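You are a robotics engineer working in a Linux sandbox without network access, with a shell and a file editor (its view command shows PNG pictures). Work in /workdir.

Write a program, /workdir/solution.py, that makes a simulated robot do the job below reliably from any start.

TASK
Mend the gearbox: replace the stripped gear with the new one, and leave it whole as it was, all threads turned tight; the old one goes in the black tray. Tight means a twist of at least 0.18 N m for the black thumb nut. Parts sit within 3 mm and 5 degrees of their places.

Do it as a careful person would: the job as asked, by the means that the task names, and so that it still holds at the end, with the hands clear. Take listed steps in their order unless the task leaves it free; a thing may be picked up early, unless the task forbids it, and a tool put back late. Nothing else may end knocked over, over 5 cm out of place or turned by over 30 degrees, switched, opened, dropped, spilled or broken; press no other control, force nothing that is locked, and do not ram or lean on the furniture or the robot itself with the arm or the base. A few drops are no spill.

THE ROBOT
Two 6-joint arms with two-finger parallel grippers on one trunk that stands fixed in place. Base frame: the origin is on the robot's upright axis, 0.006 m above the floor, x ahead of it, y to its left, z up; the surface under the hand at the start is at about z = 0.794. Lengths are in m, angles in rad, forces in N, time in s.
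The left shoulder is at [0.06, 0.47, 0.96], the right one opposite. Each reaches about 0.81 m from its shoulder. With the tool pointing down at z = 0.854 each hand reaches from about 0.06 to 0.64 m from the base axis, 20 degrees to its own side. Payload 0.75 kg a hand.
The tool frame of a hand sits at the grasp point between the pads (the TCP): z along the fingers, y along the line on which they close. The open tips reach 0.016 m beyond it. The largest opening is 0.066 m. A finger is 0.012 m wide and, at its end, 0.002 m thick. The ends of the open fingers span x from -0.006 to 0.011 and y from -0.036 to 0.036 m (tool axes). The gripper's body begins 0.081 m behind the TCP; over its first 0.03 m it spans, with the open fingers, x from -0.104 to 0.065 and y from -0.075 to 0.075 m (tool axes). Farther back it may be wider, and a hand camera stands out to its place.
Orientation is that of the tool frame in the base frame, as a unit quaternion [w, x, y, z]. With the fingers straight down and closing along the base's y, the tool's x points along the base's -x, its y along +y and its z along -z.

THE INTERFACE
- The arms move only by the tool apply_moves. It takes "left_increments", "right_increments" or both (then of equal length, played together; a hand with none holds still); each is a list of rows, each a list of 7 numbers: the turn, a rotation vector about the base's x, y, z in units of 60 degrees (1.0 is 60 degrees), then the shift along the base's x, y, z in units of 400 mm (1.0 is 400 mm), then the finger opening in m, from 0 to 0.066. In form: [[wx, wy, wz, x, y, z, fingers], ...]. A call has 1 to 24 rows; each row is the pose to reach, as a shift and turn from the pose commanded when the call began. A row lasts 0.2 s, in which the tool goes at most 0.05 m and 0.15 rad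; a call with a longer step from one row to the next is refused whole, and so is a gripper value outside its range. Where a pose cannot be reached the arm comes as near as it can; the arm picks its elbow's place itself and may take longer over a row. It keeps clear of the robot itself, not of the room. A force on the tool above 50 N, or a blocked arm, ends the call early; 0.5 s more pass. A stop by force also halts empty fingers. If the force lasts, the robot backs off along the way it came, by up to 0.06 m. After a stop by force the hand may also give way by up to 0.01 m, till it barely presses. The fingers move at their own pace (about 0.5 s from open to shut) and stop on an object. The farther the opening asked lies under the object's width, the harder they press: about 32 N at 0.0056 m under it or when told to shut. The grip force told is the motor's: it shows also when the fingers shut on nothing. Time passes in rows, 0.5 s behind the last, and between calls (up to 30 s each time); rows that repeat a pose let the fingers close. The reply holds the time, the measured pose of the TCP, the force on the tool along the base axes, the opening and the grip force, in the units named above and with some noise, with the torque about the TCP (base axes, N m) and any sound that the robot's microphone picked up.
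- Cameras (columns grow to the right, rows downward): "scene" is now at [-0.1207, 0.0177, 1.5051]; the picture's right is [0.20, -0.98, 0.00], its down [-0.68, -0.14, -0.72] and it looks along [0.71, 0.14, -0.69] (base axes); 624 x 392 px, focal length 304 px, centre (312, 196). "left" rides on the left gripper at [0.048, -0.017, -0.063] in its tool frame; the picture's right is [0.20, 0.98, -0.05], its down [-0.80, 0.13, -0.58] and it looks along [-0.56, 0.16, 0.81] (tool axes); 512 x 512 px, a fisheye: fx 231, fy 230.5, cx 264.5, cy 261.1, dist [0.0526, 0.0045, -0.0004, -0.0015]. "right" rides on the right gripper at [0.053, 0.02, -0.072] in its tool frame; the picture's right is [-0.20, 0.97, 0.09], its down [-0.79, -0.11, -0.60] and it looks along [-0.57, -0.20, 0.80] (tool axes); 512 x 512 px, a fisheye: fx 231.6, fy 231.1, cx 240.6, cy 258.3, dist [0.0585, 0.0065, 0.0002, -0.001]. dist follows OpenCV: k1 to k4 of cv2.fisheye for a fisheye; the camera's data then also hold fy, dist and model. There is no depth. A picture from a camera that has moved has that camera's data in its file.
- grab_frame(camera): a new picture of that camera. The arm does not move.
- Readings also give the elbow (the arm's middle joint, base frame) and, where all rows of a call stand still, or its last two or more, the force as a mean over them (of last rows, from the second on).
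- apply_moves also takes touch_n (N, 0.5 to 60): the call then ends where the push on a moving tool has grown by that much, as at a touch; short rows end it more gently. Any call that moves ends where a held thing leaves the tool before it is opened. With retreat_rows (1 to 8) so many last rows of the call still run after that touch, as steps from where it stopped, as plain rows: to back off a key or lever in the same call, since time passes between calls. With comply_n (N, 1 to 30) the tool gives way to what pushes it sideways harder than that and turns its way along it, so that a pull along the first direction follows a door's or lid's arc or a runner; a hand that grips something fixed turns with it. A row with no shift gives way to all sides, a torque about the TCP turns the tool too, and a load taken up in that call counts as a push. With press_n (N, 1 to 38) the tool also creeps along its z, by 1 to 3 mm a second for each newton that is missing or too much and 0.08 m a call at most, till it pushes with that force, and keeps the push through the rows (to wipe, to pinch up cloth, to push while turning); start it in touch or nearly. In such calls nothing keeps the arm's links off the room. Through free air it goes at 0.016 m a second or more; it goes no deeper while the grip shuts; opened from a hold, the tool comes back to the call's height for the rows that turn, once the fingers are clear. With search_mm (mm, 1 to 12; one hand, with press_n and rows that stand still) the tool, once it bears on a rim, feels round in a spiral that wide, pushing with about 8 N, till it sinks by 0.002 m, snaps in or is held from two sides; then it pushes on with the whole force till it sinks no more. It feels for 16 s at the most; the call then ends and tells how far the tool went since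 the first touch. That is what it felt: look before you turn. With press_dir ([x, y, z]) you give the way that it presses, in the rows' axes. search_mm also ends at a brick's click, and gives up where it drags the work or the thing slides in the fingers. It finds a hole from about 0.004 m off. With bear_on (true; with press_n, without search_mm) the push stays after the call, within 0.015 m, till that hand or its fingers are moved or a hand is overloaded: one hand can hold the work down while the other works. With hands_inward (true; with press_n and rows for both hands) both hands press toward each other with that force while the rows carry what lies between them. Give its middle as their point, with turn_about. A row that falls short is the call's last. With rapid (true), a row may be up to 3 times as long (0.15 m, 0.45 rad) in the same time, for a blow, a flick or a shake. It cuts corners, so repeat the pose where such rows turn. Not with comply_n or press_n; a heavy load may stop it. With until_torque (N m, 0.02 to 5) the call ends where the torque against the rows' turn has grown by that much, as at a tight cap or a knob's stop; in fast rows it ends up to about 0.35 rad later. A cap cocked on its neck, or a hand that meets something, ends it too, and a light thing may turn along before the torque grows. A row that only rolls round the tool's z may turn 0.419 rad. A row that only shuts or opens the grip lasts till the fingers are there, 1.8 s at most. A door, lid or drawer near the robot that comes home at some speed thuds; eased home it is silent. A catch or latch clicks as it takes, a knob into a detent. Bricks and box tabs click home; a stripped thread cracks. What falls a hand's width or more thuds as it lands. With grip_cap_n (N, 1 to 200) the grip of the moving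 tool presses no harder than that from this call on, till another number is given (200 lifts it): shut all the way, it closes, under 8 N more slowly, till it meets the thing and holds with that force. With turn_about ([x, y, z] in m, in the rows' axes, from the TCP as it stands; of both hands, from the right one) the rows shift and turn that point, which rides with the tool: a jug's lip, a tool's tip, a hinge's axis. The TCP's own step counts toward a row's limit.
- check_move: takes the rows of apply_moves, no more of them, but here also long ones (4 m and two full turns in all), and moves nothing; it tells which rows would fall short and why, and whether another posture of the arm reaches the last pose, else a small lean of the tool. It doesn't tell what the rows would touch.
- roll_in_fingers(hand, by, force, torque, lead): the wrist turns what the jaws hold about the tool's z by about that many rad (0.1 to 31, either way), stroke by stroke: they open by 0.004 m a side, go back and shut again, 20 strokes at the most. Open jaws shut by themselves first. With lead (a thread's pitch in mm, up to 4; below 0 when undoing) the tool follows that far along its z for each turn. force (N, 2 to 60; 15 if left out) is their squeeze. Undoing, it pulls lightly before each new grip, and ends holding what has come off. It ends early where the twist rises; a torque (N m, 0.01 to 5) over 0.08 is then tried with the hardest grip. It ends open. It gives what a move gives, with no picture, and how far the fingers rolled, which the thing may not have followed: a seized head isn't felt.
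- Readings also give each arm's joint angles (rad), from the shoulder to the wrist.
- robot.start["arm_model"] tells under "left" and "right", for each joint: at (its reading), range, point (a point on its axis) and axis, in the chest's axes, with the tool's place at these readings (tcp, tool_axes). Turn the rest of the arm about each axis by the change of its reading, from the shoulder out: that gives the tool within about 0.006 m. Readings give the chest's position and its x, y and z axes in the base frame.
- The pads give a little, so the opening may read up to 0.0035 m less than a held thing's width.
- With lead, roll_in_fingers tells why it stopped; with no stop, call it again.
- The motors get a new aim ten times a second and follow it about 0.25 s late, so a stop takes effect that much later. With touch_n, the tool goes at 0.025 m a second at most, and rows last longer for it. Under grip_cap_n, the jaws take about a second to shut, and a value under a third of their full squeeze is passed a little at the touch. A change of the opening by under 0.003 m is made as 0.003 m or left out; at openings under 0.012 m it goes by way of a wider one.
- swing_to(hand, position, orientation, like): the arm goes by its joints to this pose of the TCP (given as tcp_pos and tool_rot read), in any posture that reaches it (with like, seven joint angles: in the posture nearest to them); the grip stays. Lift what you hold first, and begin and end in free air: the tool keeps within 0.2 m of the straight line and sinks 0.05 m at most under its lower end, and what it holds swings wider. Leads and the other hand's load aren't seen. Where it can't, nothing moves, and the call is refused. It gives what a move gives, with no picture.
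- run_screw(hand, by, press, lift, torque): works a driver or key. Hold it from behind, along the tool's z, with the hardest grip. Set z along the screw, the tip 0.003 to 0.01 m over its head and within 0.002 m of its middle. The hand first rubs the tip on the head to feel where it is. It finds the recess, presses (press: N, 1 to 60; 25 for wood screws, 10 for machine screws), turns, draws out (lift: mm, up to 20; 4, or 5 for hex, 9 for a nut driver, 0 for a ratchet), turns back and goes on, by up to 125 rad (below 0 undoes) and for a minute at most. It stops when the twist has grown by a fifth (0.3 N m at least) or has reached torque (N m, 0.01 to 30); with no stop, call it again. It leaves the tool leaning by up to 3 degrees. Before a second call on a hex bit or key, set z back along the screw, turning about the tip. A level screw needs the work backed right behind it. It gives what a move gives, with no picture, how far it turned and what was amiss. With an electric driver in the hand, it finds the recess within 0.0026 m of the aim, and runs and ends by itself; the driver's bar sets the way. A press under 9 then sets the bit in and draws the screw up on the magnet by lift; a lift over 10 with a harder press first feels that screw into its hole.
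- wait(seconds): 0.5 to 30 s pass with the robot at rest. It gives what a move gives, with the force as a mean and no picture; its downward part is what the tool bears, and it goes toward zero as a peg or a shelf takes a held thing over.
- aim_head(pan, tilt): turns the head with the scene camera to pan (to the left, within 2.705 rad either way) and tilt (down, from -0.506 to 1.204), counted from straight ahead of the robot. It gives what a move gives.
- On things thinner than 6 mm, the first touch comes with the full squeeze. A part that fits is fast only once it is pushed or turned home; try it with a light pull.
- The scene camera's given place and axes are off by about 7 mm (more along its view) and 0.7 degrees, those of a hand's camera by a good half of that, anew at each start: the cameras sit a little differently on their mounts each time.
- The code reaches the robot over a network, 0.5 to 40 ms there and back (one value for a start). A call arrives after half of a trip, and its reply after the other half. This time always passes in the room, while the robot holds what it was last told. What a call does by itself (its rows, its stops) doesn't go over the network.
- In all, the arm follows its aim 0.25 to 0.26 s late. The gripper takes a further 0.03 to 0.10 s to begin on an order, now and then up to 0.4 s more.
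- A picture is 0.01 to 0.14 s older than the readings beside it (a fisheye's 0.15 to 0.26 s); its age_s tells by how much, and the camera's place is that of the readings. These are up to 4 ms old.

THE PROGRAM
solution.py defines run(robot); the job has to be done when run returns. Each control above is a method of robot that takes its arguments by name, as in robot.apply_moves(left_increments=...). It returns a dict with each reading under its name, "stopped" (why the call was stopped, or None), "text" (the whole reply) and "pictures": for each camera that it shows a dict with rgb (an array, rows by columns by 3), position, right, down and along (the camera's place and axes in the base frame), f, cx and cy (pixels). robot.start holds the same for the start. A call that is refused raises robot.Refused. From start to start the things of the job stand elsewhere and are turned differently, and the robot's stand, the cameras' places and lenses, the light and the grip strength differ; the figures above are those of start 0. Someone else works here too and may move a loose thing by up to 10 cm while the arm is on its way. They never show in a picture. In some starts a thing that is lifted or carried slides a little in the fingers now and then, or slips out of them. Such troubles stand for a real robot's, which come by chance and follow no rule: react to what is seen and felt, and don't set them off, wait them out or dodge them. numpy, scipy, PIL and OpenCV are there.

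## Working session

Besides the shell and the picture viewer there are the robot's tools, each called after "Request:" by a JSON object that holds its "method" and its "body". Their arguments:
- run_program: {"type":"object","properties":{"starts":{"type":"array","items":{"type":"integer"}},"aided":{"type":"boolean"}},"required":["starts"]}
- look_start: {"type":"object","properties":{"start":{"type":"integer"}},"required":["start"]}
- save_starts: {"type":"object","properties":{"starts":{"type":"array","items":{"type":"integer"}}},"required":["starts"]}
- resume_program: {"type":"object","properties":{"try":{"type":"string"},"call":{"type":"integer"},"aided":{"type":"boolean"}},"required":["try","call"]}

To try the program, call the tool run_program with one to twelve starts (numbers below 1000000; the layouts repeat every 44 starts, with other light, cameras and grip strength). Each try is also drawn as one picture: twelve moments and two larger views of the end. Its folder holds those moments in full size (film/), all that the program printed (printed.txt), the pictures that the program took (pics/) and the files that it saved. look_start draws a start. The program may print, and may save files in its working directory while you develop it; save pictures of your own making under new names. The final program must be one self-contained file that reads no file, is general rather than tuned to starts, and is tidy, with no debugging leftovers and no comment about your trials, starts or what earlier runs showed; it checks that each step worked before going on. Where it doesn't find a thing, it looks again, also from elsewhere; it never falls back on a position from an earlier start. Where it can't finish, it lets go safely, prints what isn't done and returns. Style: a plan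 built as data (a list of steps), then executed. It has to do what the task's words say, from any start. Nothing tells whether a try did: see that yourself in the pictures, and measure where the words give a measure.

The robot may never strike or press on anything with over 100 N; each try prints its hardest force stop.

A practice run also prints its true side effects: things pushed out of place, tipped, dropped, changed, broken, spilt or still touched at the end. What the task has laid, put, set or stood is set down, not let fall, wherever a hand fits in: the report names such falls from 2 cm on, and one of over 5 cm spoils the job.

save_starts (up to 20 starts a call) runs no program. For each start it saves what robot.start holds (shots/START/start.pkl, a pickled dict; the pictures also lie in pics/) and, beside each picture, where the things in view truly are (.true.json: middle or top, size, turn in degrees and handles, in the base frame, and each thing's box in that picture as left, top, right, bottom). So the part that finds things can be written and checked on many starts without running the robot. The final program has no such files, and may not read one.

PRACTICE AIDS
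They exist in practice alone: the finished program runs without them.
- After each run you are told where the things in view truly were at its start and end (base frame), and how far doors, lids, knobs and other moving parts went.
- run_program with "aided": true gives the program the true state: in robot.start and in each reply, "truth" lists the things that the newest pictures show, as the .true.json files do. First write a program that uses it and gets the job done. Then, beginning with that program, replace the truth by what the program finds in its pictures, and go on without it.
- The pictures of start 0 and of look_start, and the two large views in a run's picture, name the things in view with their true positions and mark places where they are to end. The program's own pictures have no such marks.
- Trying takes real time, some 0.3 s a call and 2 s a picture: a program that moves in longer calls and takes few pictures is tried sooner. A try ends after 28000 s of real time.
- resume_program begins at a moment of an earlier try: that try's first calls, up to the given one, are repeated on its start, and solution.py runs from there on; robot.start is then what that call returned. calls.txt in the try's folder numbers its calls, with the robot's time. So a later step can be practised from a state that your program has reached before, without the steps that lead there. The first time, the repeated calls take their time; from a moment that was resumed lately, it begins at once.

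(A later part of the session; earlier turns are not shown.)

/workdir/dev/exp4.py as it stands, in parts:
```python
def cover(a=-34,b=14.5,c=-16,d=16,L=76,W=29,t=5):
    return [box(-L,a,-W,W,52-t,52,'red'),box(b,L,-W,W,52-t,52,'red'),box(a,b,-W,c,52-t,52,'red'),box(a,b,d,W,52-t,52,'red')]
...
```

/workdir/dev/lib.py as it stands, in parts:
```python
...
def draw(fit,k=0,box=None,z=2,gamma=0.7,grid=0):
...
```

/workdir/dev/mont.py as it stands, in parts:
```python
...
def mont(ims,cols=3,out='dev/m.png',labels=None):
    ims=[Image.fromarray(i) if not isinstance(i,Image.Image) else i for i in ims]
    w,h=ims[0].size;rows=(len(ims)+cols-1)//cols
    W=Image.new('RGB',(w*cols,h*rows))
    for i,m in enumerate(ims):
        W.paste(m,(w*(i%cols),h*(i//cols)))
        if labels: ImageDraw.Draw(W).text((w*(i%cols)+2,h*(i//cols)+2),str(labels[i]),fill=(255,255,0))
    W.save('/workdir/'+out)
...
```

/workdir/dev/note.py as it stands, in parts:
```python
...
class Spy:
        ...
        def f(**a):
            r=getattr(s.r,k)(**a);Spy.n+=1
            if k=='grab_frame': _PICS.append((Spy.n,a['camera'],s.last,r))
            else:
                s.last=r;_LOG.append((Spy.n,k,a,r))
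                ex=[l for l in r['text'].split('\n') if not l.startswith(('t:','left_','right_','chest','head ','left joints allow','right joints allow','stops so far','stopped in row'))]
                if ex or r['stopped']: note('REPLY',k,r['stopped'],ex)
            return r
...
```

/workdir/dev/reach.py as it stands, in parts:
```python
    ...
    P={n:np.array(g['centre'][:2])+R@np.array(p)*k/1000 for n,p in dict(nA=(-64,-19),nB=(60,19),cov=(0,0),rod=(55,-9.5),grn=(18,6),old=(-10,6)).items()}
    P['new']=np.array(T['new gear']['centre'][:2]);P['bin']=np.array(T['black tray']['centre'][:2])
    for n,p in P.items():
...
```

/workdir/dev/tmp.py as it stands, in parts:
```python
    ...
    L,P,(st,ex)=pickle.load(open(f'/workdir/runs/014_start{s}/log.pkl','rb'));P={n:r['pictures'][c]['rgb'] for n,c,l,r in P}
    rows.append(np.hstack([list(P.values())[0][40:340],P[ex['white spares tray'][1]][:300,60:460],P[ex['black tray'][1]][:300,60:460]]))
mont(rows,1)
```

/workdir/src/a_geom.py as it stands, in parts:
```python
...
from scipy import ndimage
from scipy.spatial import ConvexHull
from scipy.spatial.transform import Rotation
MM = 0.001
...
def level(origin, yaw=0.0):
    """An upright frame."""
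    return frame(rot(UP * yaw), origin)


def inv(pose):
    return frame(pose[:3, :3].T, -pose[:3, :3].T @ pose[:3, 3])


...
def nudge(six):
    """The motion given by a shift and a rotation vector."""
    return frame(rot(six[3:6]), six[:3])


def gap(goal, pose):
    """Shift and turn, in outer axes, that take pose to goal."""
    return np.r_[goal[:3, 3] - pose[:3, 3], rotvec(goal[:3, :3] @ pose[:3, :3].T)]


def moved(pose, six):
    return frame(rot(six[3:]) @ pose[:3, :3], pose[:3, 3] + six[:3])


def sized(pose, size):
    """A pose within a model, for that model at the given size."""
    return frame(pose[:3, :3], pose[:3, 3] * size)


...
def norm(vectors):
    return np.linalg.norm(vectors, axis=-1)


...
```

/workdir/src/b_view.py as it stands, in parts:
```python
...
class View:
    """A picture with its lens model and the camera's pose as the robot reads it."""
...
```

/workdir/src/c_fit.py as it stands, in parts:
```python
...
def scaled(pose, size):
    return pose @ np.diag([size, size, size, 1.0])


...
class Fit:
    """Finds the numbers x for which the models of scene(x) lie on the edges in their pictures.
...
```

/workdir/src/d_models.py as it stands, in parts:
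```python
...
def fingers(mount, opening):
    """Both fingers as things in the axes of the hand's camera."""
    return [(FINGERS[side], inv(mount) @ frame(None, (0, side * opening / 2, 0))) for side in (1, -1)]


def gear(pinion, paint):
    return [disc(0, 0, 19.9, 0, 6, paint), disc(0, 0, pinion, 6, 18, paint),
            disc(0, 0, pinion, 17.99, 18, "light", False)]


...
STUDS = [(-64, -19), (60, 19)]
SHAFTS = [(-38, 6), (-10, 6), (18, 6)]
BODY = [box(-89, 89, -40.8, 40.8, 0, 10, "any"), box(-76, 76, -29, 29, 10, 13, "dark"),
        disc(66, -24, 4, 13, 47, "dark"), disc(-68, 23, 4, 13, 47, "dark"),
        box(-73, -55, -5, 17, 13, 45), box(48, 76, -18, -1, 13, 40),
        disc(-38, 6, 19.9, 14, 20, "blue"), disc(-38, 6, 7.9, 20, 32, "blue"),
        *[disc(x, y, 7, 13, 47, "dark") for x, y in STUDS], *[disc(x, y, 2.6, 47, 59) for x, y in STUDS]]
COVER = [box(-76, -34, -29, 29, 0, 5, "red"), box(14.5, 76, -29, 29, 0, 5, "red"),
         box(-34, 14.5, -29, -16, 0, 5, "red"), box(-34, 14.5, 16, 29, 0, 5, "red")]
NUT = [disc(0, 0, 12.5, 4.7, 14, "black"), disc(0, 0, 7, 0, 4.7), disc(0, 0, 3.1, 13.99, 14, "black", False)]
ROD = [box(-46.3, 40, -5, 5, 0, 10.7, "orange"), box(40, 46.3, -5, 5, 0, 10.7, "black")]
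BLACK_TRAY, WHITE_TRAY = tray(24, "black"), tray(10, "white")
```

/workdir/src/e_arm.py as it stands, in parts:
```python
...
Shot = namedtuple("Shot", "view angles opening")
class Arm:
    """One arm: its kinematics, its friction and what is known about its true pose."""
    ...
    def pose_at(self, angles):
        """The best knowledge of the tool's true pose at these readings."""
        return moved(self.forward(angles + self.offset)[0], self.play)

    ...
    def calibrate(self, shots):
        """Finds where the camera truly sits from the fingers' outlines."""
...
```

View /workdir/dev/m.png

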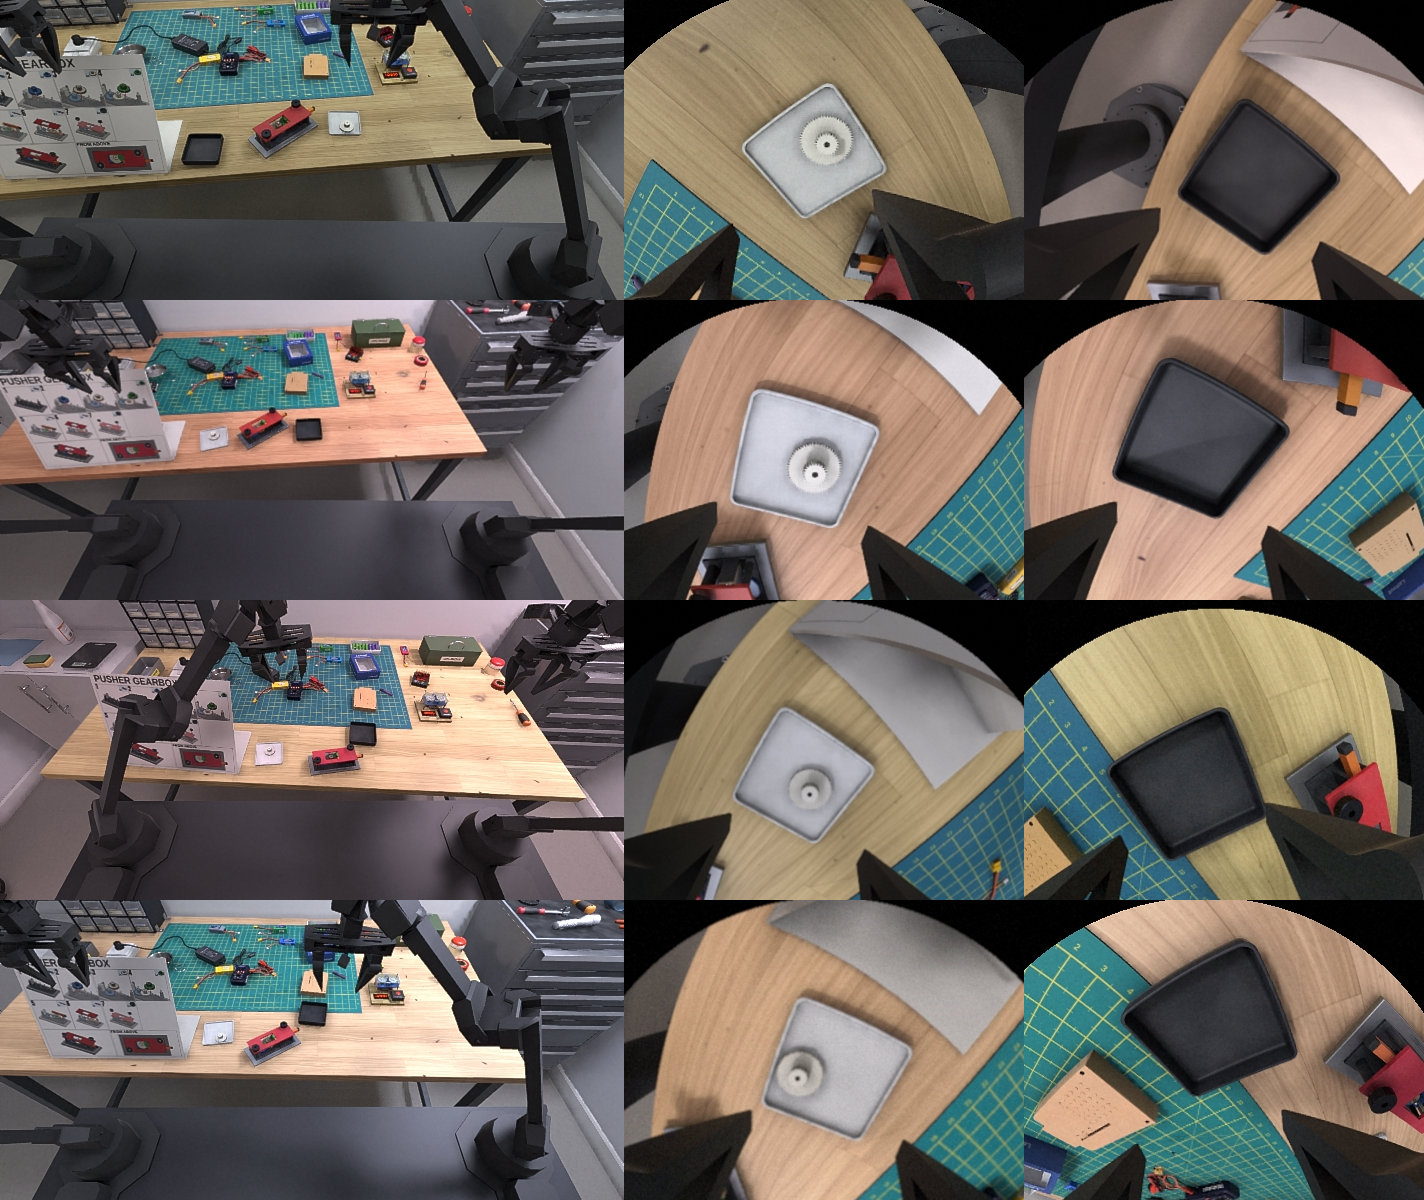

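```bash
cd /workdir && cat runs/014_start42/log.txt | cut -c1-70; python3 - <<'E'
import pickle
L=pickle.load(open('/workdir/runs/014_start42/log.pkl','rb'))[0]
print([l for l in L[1][3]['text'].split('\n') if not l.startswith(('left_','right_','chest'))])
E
cat > src/f_world.py <<'E'
# ---------------------------------------------------------------- what is where

PLAY = np.repeat([0.4 * MM, 0.004], 3)  # how far a free hand strays from its calibrated pose
STRAIN = np.repeat([1.5 * MM, 0.02], 3)  # the same for a hand that touches the gearbox
SLIDE = np.array([3 * MM, 3 * MM, 0, 0.04])  # how far a touch may move the gearbox
NEAR, FAR = (8, 4, 2), (30, 18, 10, 5, 3, 2)  # pixels within which edges are sought, round by round


class Part:
    """A loose thing. Its holder is None on the table, the world in the gearbox, or an arm."""

    def __init__(self, name, solids, half, height, seat=None, grip=(0, 0, 0), width=0, free=0):
        self.name, self.solids = name, solids
        self.half, self.height = np.array(half) * MM, height * MM
        self.round = half[0] == half[1]
        self.seat = None if seat is None else level(np.array(seat) * MM)
        self.grip, self.width = np.array(grip) * MM, width * MM  # where the fingertips go, and how far apart
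        self.free = free * MM  # the lift that frees it from its seat
        self.holder, self.local = None, None


class World:
    """The gearbox's pose and size and the arms' errors, estimated together, and where the parts are."""

    def __init__(self, robot):
        self.state = np.r_[0.4, 0.0, 0.8, 0.0, 1.0, np.zeros(36)]
        self.covariance = np.diag(np.r_[0.02, 0.02, 0.015, 0.1, 0.05, np.zeros(36)] ** 2)
        self.slots = {}
        for side, first in (("left", 5), ("right", 23)):
            arm = Arm(robot, side, self.state[first:first + 18])
            self.slots[arm] = np.arange(first, first + 18)
            offsets = np.linalg.inv(np.eye(6) / 0.06 ** 2 + arm.jacobian[:3].T @ arm.jacobian[:3] / 0.006 ** 2)
            self.covariance[first:first + 12, first:first + 12] = block_diag(
                offsets, np.diag(np.repeat([0.6 * MM, 0.012], 3) ** 2))
        self.arms = list(self.slots)
        self.nuts = [Part(f"{name} nut", NUT, (12.5, 12.5), 14, (*stud, 52), (0, 0, 4), 25, 7)
                     for name, stud in zip(("first", "second"), STUDS)]
        self.cover = Part("cover", COVER, (76, 29), 5, (0, 0, 47), (0, 0, -2), 58, 12)
        self.rod = Part("rod", ROD, (46.3, 5), 11, (55.5, -9.3, 35), (-14, 0, 3), 10, 11)
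        self.green = Part("green gear", gear(9.8, "green"), (20, 20), 18, (*SHAFTS[2], 28), (0, 0, 9), 19.6, 18)
        self.old, self.new = [Part(name, gear(7.9, "ivory"), (20, 20), 18, (*SHAFTS[1], 21), (0, 0, 9), 15.8, 25)
                              for name in ("stripped gear", "new gear")]
        self.bin = Part("black tray", BLACK_TRAY, (48.5, 48.4), 24)
        self.spares = Part("white tray", WHITE_TRAY, (48.5, 48.4), 10)
        for part in (*self.nuts, self.cover, self.rod, self.green, self.old):
            part.holder, part.local = self, part.seat
        self.parts = [*self.nuts, self.cover, self.rod, self.green, self.old, self.new]

    @property
    def box(self):
        return level(self.state[:3], self.state[3])

    @property
    def table(self):
        return self.state[2]

    @property
    def size(self):
        return self.state[4]

    def seat(self, part):
        return self.box @ sized(part.seat, self.size)

    def pose(self, part):
        if part.holder is self:
            return self.box @ sized(part.local, self.size)
        return part.holder.pose @ part.local if part.holder else part.local

    def assign(self, part, holder, pose=None):
        """Notes what holds a part, and its pose if that is new."""
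        pose = self.pose(part) if pose is None else pose
        if holder is self:
            pose = sized(inv(self.box) @ pose, 1 / self.size)
        elif holder:
            pose = inv(holder.pose) @ pose
        part.holder, part.local = holder, pose

    def loosen(self, spread=SLIDE):
        """Allows for the gearbox having moved."""
        self.covariance[:4, :4] += np.diag(spread ** 2)

    def observe(self, arm, shot, part=None, spread=(), play=PLAY, reaches=NEAR):
        """Fits the gearbox, and a part that is about spread off, to a hand picture; see accept."""
        slots = self.slots[arm]
        arm.play[:] = self.covariance[slots[12:]] = self.covariance[:, slots[12:]] = 0
        self.covariance[slots, slots] += np.r_[np.full(6, 2e-4), np.zeros(6), play] ** 2
        known, before = np.r_[:5, slots], self.state.copy()
        gain = self.covariance[:, known] @ np.linalg.inv(np.linalg.cholesky(self.covariance[np.ix_(known, known)])).T
        fitted = [p for p in self.parts if p.holder is self and p is not part]
        loose = {p: SEATED[p.name] for p in fitted if p.name in SEATED}
        matched = [p for p in fitted if p not in self.nuts]
        if self.cover.holder is self:
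            matched = [p for p in matched if p in loose]
        if part:
            loose, matched = {part: spread, **loose}, [part] + matched
        others = [p for p in self.parts if p.holder in (self, arm) and p not in matched]

        def scene(x):
            self.state[:] = before + gain @ x[:len(known)]
            eye = inv(arm.pose_at(shot.angles) @ arm.mount)
            moves = dict(zip(loose, map(nudge, x[len(known):].reshape(-1, 6))))
            things = [(BODY, scaled(eye @ self.box, self.size))]
            things += [(p.solids, scaled(eye @ self.pose(p) @ moves.get(p, np.eye(4)), self.size))
                       for p in matched + others]
            things += fingers(arm.mount, shot.opening)
            self.state[:] = before
            return [(shot.view, things, 1 + len(matched))]

        fit = Fit(scene, np.concatenate([np.ones(len(known)), *loose.values()]), reaches)
        fit.gain, fit.part = gain, part
        return fit

    def accept(self, fit):
        """Takes over what observe found."""
        count = fit.gain.shape[1]
        self.state += fit.gain @ fit.x[:count]
        self.covariance -= fit.gain @ (np.eye(count) - fit.covariance[:count, :count]) @ fit.gain.T
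        if fit.part:
            self.assign(fit.part, fit.part.holder, self.pose(fit.part) @ nudge(fit.x[count:count + 6]))


SEATED = {"cover": [0.7 * MM, 0.7 * MM, 0.1 * MM, 0.002, 0.002, 0.01],
          "rod": [3 * MM, 0.5 * MM, 0.2 * MM, 0.01, 0.01, 0.02]}


E
sed -i 's/^from scipy.spatial import ConvexHull/from scipy.linalg import block_diag\nfrom scipy.spatial import ConvexHull/' src/a_geom.py
cat >> dev/lib.py <<'E'
def note(*a):print(*a)
class Fake:
    def __init__(s,st):s.start=st
def load(run):
    L,P,(st,ex)=pickle.load(open(f'/workdir/runs/{run}/log.pkl','rb'));return L,{n:r for n,c,l,r in P},st,ex
E
cat > dev/t1.py <<'E'
from lib import *
import time
np.set_printoptions(precision=1)
rng=np.random.default_rng(0)
for s in(12,33,8,42):
    L,P,st,ex=load(f'014_start{s}');w=World(Fake(st));T=ex['T'];g=T['gearbox']
    true=np.r_[g['centre'][:2],g['foot_top_z'][0],np.radians(g['yaw']),(g['size'][0]+T['red gearbox cover']['size'][0])/.332]
    w.state[:5]=true+rng.normal(size=5)*[.008,.008,0,.04,0];w.state[2]=.8;w.state[4]=1
    for a in sorted(w.arms,key=lambda a:norm(a.shoulder-w.state[:3])):
        shots=[Shot(View(P[n]['pictures'][a.side]),q,o) for n,q,o in ex[a.side]]
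        a.calibrate(shots)
        for sh in shots:
            t=time.time();f=w.observe(a,sh,reaches=FAR);w.accept(f)
            print('  ',(w.state[:5]-true)*1000,a.offset*1000,a.bend*1000,a.play*1000,np.round(f.shares,2)*100,round(time.time()-t,2))
E
python3 dev/t1.py
```

```text
[1] go [-2.7 -7.5 31.   0.7 -1.2  3.9] -0.01
[2] REPLY apply_moves None ['right hand out of reach, approached as fa
[2] go [ 0. 18.  0.  0. 16.  0.] 1.07
[5] go [ 8.9 13.9 -7.5 -0.6  0.6  7.2] 0.04
[6] go [ -8.4  25.9 -26.1  -1.9  -4.8  -4.8] -0.0
[9] go [ -2.9   9.7  12.4  -3.5 -15.5  -6.4] -2.2
[13] go [ -0.2 -18.8   8.2   6.9   2.8   1.8] 2.1
[16] go [  5.8  20.   -1.4 -11.1  12.9  -1.1] 0.14
[19] go [ -3.7  19.3 -11.8  -7.5   5.4   4.4] -0.83
[22] go [-17.3  -4.7  17.8   7.7   4.5  -8.1] 0.0
[23] go [  3.5 -10.7  11.2  -7.8  -7.2  -4.4] 0.04
[24] go [  4.7  23.7 -19.6  -4.3   7.6  -2.8] -0.0
[27] go [-3.9  7.9  5.5  9.6 -0.4  0.1] 2.19
[31] go [ -3.8 -34.2  28.6  -3.5 -24.1  -8.6] -2.1
[34] go [  1.6  -7.4 -15.9  -7.8  13.1  21.7] -0.13
[37] go [ -0.6  40.9 -52.9  -4.3  30.4 -18.3] -0.44
[40] go [  0.8 -13.2  52.9  -5.2 -17.4   4.7] -0.01
['t: 3.9', 'right hand out of reach, approached as far as the arm can: row 3 (row 3: joint 5 at its end (1 is at the shoulder); short by 0.003 m and 0.0 rad)', "right joints allow a turn about the tool's z of: [1.92, -4.014]", 'head pan, tilt: [0.11, 1.03]']
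calibrate left [-2.3  1.   1.6  1.7  8.5 -1.6] 0.823943661971831
   [  0.7   2.8  10.3  22.8 -70.6] [-54.1   7.7  -7.4 116.6  13.8  -6.7] [-0.  -0.   0.   6.   1.1  0.3] [ 0.  -0.  -0.  -0.4  0.5 -0. ] [97. 96. 69.] 0.27
   [ 1.4  1.4 -3.3 19.1 -4.5] [-61.1   5.9 -10.1 130.5  31.6 -17.7] [ 0.  -0.1 -0.  -0.1 -8.2  0.7] [ 0.   0.   0.2 -0.6  0.7 -1.9] [ 67.  85. 100.] 0.29
   [ 0.9  1.8 -3.9 15.2 -6.5] [-60.8   0.5   2.9 129.7  22.4 -21.5] [ 0.   0.1 -0.   1.5 -8.2  0.8] [-0.1  0.   0.  -0.  -1.1  1. ] [78. 86. 83.] 0.27
   [ 2.3  1.  -6.3 17.6 -7.8] [-59.4   8.7  -3.8 127.4  20.6 -17.7] [-0.1 -0.1 -0.  -1.3 -7.7  0.7] [-0.1 -0.1  0.3  2.3 -0.2  0.7] [97. 88. 93.] 0.28
calibrate right [ 1.2  1.5 -8.9 -1.7  6.  -0.1] 0.8097345132743363
   [ 1.9  2.6 -3.4 17.4 -8.4] [ -2.5   3.7  11.8 -10.7 -16.6 -41.5] [ 0.  -0.   0.1  0.6 -3.9 -1.7] [ 0.  -0.  -0.   0.3 -0.3  0.2] [96. 94. 95.] 0.26
   [ 0.1  0.1 -5.2 11.8 -4.1] [  0.8  -0.2  14.  -14.6  -0.1 -35.7] [ -0.2  -0.2   0.   -3.8 -10.5  -1.4] [-0.1 -0.1  0.3 -0.7 -0.   2.1] [68. 94. 42.] 0.25
   [-1.4  0.1 -4.8  3.5 -7.4] [  3.8   7.6  -1.9 -13.9  12.1 -21.2] [ 0.1 -0.1  0.  -4.2 -9.9 -0.9] [ 0.2 -0.1  0.1 -0.2 -1.9 -6.2] [39. 94.  0.] 0.25
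   [-1.5  0.2 -3.2  5.4 -7.3] [  7.    6.5  -2.7 -18.5  13.  -17.5] [  0.2   0.    0.1  -2.4 -11.8  -0.8] [ 0.   0.1 -0.3 -0.7 -1.5 -1.5] [ 94.  92. 100.] 0.26
calibrate left [ 1.7  0.7 -0.7  3.8  7.2 -3.3] 0.8907407407407407
   [-6.2  5.8 -4.6 67.7 -6.6] [-103.4   21.2  -16.9  181.8   31.9  -41.3] [-0.   0.   0.  10.6  1.5  1.7] [ 0.   0.  -0.  -1.   0.7 -0.1] [33. 88. 85.] 0.27
   [  5.1  -1.9 -16.  -73.9 -28.7] [ -33.    63.7  -46.3   80.8   -7.5 -115.7] [-1.6  1.1 -0.2 17.5  8.1  4.3] [-0.5 -0.4 -1.   1.4 -2.5 -5.7] [64. 88. 91.] 0.27
   [  1.8   3.3  -3.3   9.5 -44.9] [-30.9  13.1   7.2  70.6 -26.1 -34.1] [ -2.5   0.4  -0.1  21.7 -13.    1. ] [-0.   0.2 -0.7  6.7 -1.   1.4] [72. 87. 67.] 0.28
   [  0.5   5.8  -5.9   1.4 -41.6] [-33.1   6.2  24.9  67.2 -36.7 -41.8] [ -2.1   0.   -0.2  15.7 -12.7   1.8] [-0.2  0.2  0.2  5.9 -2.9  5.8] [76. 89. 88.] 0.3
calibrate right [ 0.1 -2.1  9.3  1.8 11.6 -3.3] 0.8104575163398693
   [ -2.6   0.3  -2.5  -7.7 -39.1] [  1.3  27.5  -4.   18.3 -28.6  14.4] [-0.1  0.   0.2 -0.8 -2.1  0.6] [-0.   0.  -0.1  0.2 -0.1 -0.1] [96. 98. 94.] 0.27
   [ -3.1  -0.9  -3.4 -10.2 -37. ] [  5.   22.3   6.4  10.3 -25.9  22. ] [-0.4  0.1  0.1 -8.  -9.4  0.9] [ 0.  -0.1  0.  -0.5 -0.6 -1.7] [67.  0.  0.] 0.25
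   [ -0.6  -0.5  -5.   -1.9 -30.7] [ -2.    2.9  43.1  14.7 -51.9   3.9] [-0.9 -0.   0.1 -2.3 -4.9  0.1] [-0.2  0.   0.1  2.9  2.2  3.8] [81.  0.  0.] 0.25
   [  0.2   1.2  -5.    1.3 -31.3] [ -7.   31.4 -12.1  19.4 -16.9  -6.2] [ -1.1  -0.    0.2  -3.6 -11.7  -0.4] [ 0.1  0.   0.1  1.6 -0.6 -2.6] [99. 95. 88.] 0.27
calibrate right [-0.2 -1.5 -0.7 -3.1  7.4 -2.5] 0.7705223880597015
   [ 11.4  10.6  -5.2 -72.2  22. ] [-22.4 -13.5  12.9  51.2 -17.3 -26.1] [ 0.   0.  -0.  -3.6 -1.7 -1. ] [-0.  -0.   0.   0.4  0.2  0.1] [92. 91. 11.] 0.28
   [ -1.1  -2.4 -19.3  25.5  63.6] [ -79.1  -17.6   16.7  153.2   51.3 -194.9] [ 0.8  0.1 -0.  64.1 -8.2 -8.4] [0.1 0.1 0.9 0.4 4.2 5.7] [77. 69. 57.] 0.26
   [  -4.6  -22.5   -4.3 -174.9  -22.4] [-64.5 -48.6  82.8 116.5  11.7  16.4] [ 0.2 -0.6  0.1 22.5 -2.5 -2.8] [ -0.2  -0.3  -0.5 -12.6   3.7   5.1] [83. 94. 98.] 0.27
   [-13.1 -10.9  -6.4 -88.9 -37.6] [-37.1 -31.   78.  107.9  -1.2 -42.1] [ 0.2 -1.6  0.1 24.3 -9.8 -5.3] [ 0.3 -0.2 -0.6 -2.4 -8.7  5.6] [93. 94. 95.] 0.27
calibrate left [ 2.8  2.8  0.6 -0.5  5.4 -1.4] 0.902
   [-13.4  -6.   -5.4 -77.5 -32.7] [ 10.5  17.8  -9.8  12.3  -6.5 -61.6] [-0.1 -0.1  0.1  1.4  1.3  2.5] [-0.  -0.  -0.   0.   0.2 -0.3] [41. 82. 90.] 0.26
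   [-14.2  -5.4  -5.1 -73.5 -31.5] [ 15.1  17.4  -7.9  15.6   0.5 -58.3] [ -0.1   0.8   0.1 -10.6 -13.3   2.2] [-0.1 -0.2 -0.2 -0.4  1.2 -3.1] [72. 94. 95.] 0.27
   [-19.2  -5.8  -4.1 -54.8 -19.7] [ 21.2   3.4   3.1  15.3   3.8 -38.3] [ -0.9   0.5   0.1   0.4 -11.3   0.9] [ 0.5  0.2  0.3 -0.9 -4.6 -1.5] [99. 79. 50.] 0.26
   [-21.3  -6.8  -4.2 -51.3 -22.5] [ 28.7   1.3   9.   11.6  -1.3 -26.9] [ -0.9  -0.1   0.   -1.6 -11.4   0.1] [-0.2  0.1  0.3  0.8  0.2  1.4] [66. 92. 75.] 0.28
calibrate left [ 2.1  0.9  3.1  1.3  7.6 -2.5] 0.875
   [ 4.8 -1.7 -4.4 14.2 25.4] [  4.1 -17.3  14.9  -3.6 -26.9  -2.3] [ 0.  -0.  -0.  -0.1 -2.2  0.1] [-0.  -0.   0.  -0.2 -0.2 -0. ] [97. 93. 91.] 0.28
   [-1.5  0.1 -0.4 -2.7 -4. ] [ -5.   -4.9   4.3  14.2  -4.7 -33.5] [  0.1  -0.3  -0.   -2.  -17.1   1.3] [ 0.1  0.1  0.1 -0.1  1.2 -2.2] [79. 95. 96.] 0.27
   [-1.   0.6 -5.2 -1.8 -7.8] [ -1.7  -6.6  25.    7.5 -30.  -29.6] [  0.4   0.3  -0.    4.  -19.    0.9] [-0.2  0.   0.3 -0.3 -4.3 -1.5] [93. 89. 58.] 0.27
   [ 1.  -1.2 -7.4 -0.7 -9.8] [  0.7   8.9   7.6   4.2 -24.3 -24.8] [ -0.1  -0.1   0.1   0.  -15.2   0.7] [-0.1 -0.2  0.4  4.9  2.1  1.1] [88. 83. 73.] 0.29
calibrate right [-2.4  1.4  3.5  1.3  6.9 -1.1] 0.8
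   [  3.7   2.5  -5.    8.5 -10.8] [-20.5  -3.   21.1  54.5 -26.6 -26.2] [ 0.  -0.   0.1 -3.  -6.  -1. ] [-0.  -0.  -0.   0.7 -0.1  0.1] [ 92.  98. 100.] 0.26
   [ 3.7  1.4 -6.   7.4 -7.8] [-19.5  -9.4  29.5  53.9 -27.4 -18.8] [-0.2  0.   0.1 -1.4 -2.2 -0.8] [ 0.  -0.1  0.1  0.2  0.  -1.7] [62. 89. 25.] 0.26
   [ 3.3  3.4 -5.9  6.  -8. ] [-20.    7.1  -4.1  59.2  -8.2 -18.5] [-0.1 -0.2  0.1  0.8 -2.7 -0.8] [0.2 0.1 0.2 2.7 0.2 1.2] [80. 96.  0.] 0.26
   [ 2.9  3.6 -5.9  4.6 -8.4] [-19.    9.2  -8.8  59.5  -4.5 -16.4] [-0.2 -0.1  0.1  0.4 -2.3 -0.7] [0.  0.  0.1 0.  0.4 1.3] [ 79.  97. 100.] 0.27
```

```bash
cd /workdir && cat > dev/tmp.py <<'E'
from lib import *
ims=[]
for s,h in((12,0),(8,1)):
    L,P,st,ex=load(f'014_start{s}');w=World(Fake(st));a=w.arms[h]
    shots=[Shot(View(P[n]['pictures'][a.side]),q,o) for n,q,o in ex[a.side]]+[Shot(View(st['pictures'][a.side]),0,st[a.side+'_opening'])]
    for sh in shots:
        f=Fit(lambda x: [(sh.view, fingers(moved(a.bracket, x), sh.opening), 2)],[4 * MM] * 3 + [0.002] * 3, (45, 30, 16, 8, 4, 2, 2));print(sh.opening,f.x*1000,f.share)
        if sh is shots[1]:ims.append(draw(f,0,(0,180,512,480),3))
    print(gap(pickle.load(open('/workdir/dev/mounts.pkl','rb'))[s,a.side],a.bracket)*1000)
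mont(ims,1)
E
python3 dev/tmp.py; sed -n 1,22p dev/fingerfit.py | cut -c1-220
```

```text
0.0659 [-1.99  1.02  1.76  0.98  2.77 -0.58] 0.7887323943661971
0.0659 [-1.93  0.94  1.95  0.19  2.28 -0.57] 0.7112676056338029
0.0659 [-1.97  1.01  1.9   0.87  2.62 -1.07] 0.7816901408450704
0.0659 [-1.96  1.06  1.76  1.08  2.53 -0.39] 0.7746478873239436
0.0659 [-1.99  0.98  2.07  1.1   2.57 -1.37] 0.7342657342657343
[-2.41  0.72  0.13 -0.71  3.91 -2.78]
0.066 [ 0.06 -1.14 -0.03 -1.49  2.29  0.97] 0.7794117647058824
0.066 [ 0.17 -1.17 -0.71 -0.03  1.29 -1.37] 0.6940298507462687
0.066 [ 0.08 -1.21 -0.39 -0.95  2.44 -0.38] 0.6444444444444445
0.066 [ 0.07 -1.23 -0.42 -1.01  2.24 -0.65] 0.8148148148148148
0.066 [ 0.06 -1.19 -0.26 -0.87  2.4  -0.47] 0.8296296296296296
[-0.35 -1.91 -1.77 -5.13  4.85 -6.38]
import sys;sys.path.insert(0,'/workdir/dev')
from lib import *
from scipy.optimize import least_squares
from scipy.sparse import lil_matrix
log,pics,M=pickle.load(open('runs/005_start1/log.pkl','rb'))
obs=[];cams={}
for s in list(range(46))+[88]:
    d=start(s)
    for h in['left','right']:
        v=View(d['pictures'][h]);cams[s,h]=(len(cams),inv(toolpose(d,h))@v.pose)
        v.g=v.rgb.mean(2);v.rgb=v.rgb[:,:,:1]*0
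        obs.append(((s,h),v,0.066))
for h,r,c in pics[:10]:
    v=View(c['pictures'][h]);v.g=v.rgb.mean(2);obs.append(((1,h),v,r[h+'_opening']))
V0=np.array([[27,18,-30],[11,2,15],[11,0,15],[-1,0,15],[-14,0,-60]],float)*MM
def pts(V,g):
    P=[];T=[];S=[];K=[]
    for s in(1,-1):
        W=(V+[0,g/2,0])*[1,s,1]
        for k,(a,b,t) in enumerate(((0,1,np.linspace(0.1,.95,16)),(2,3,np.linspace(.2,.8,6)),(3,4,np.linspace(.05,.9,20)))):
            P.append(W[a]+t[:,None]*(W[b]-W[a]));T.append(np.tile(unit(W[b]-W[a]),(len(t),1)));S+= [s]*len(t);K+=[k]*len(t)
    return np.vstack(P),np.vstack(T),np.array(S),np.array(K)
```

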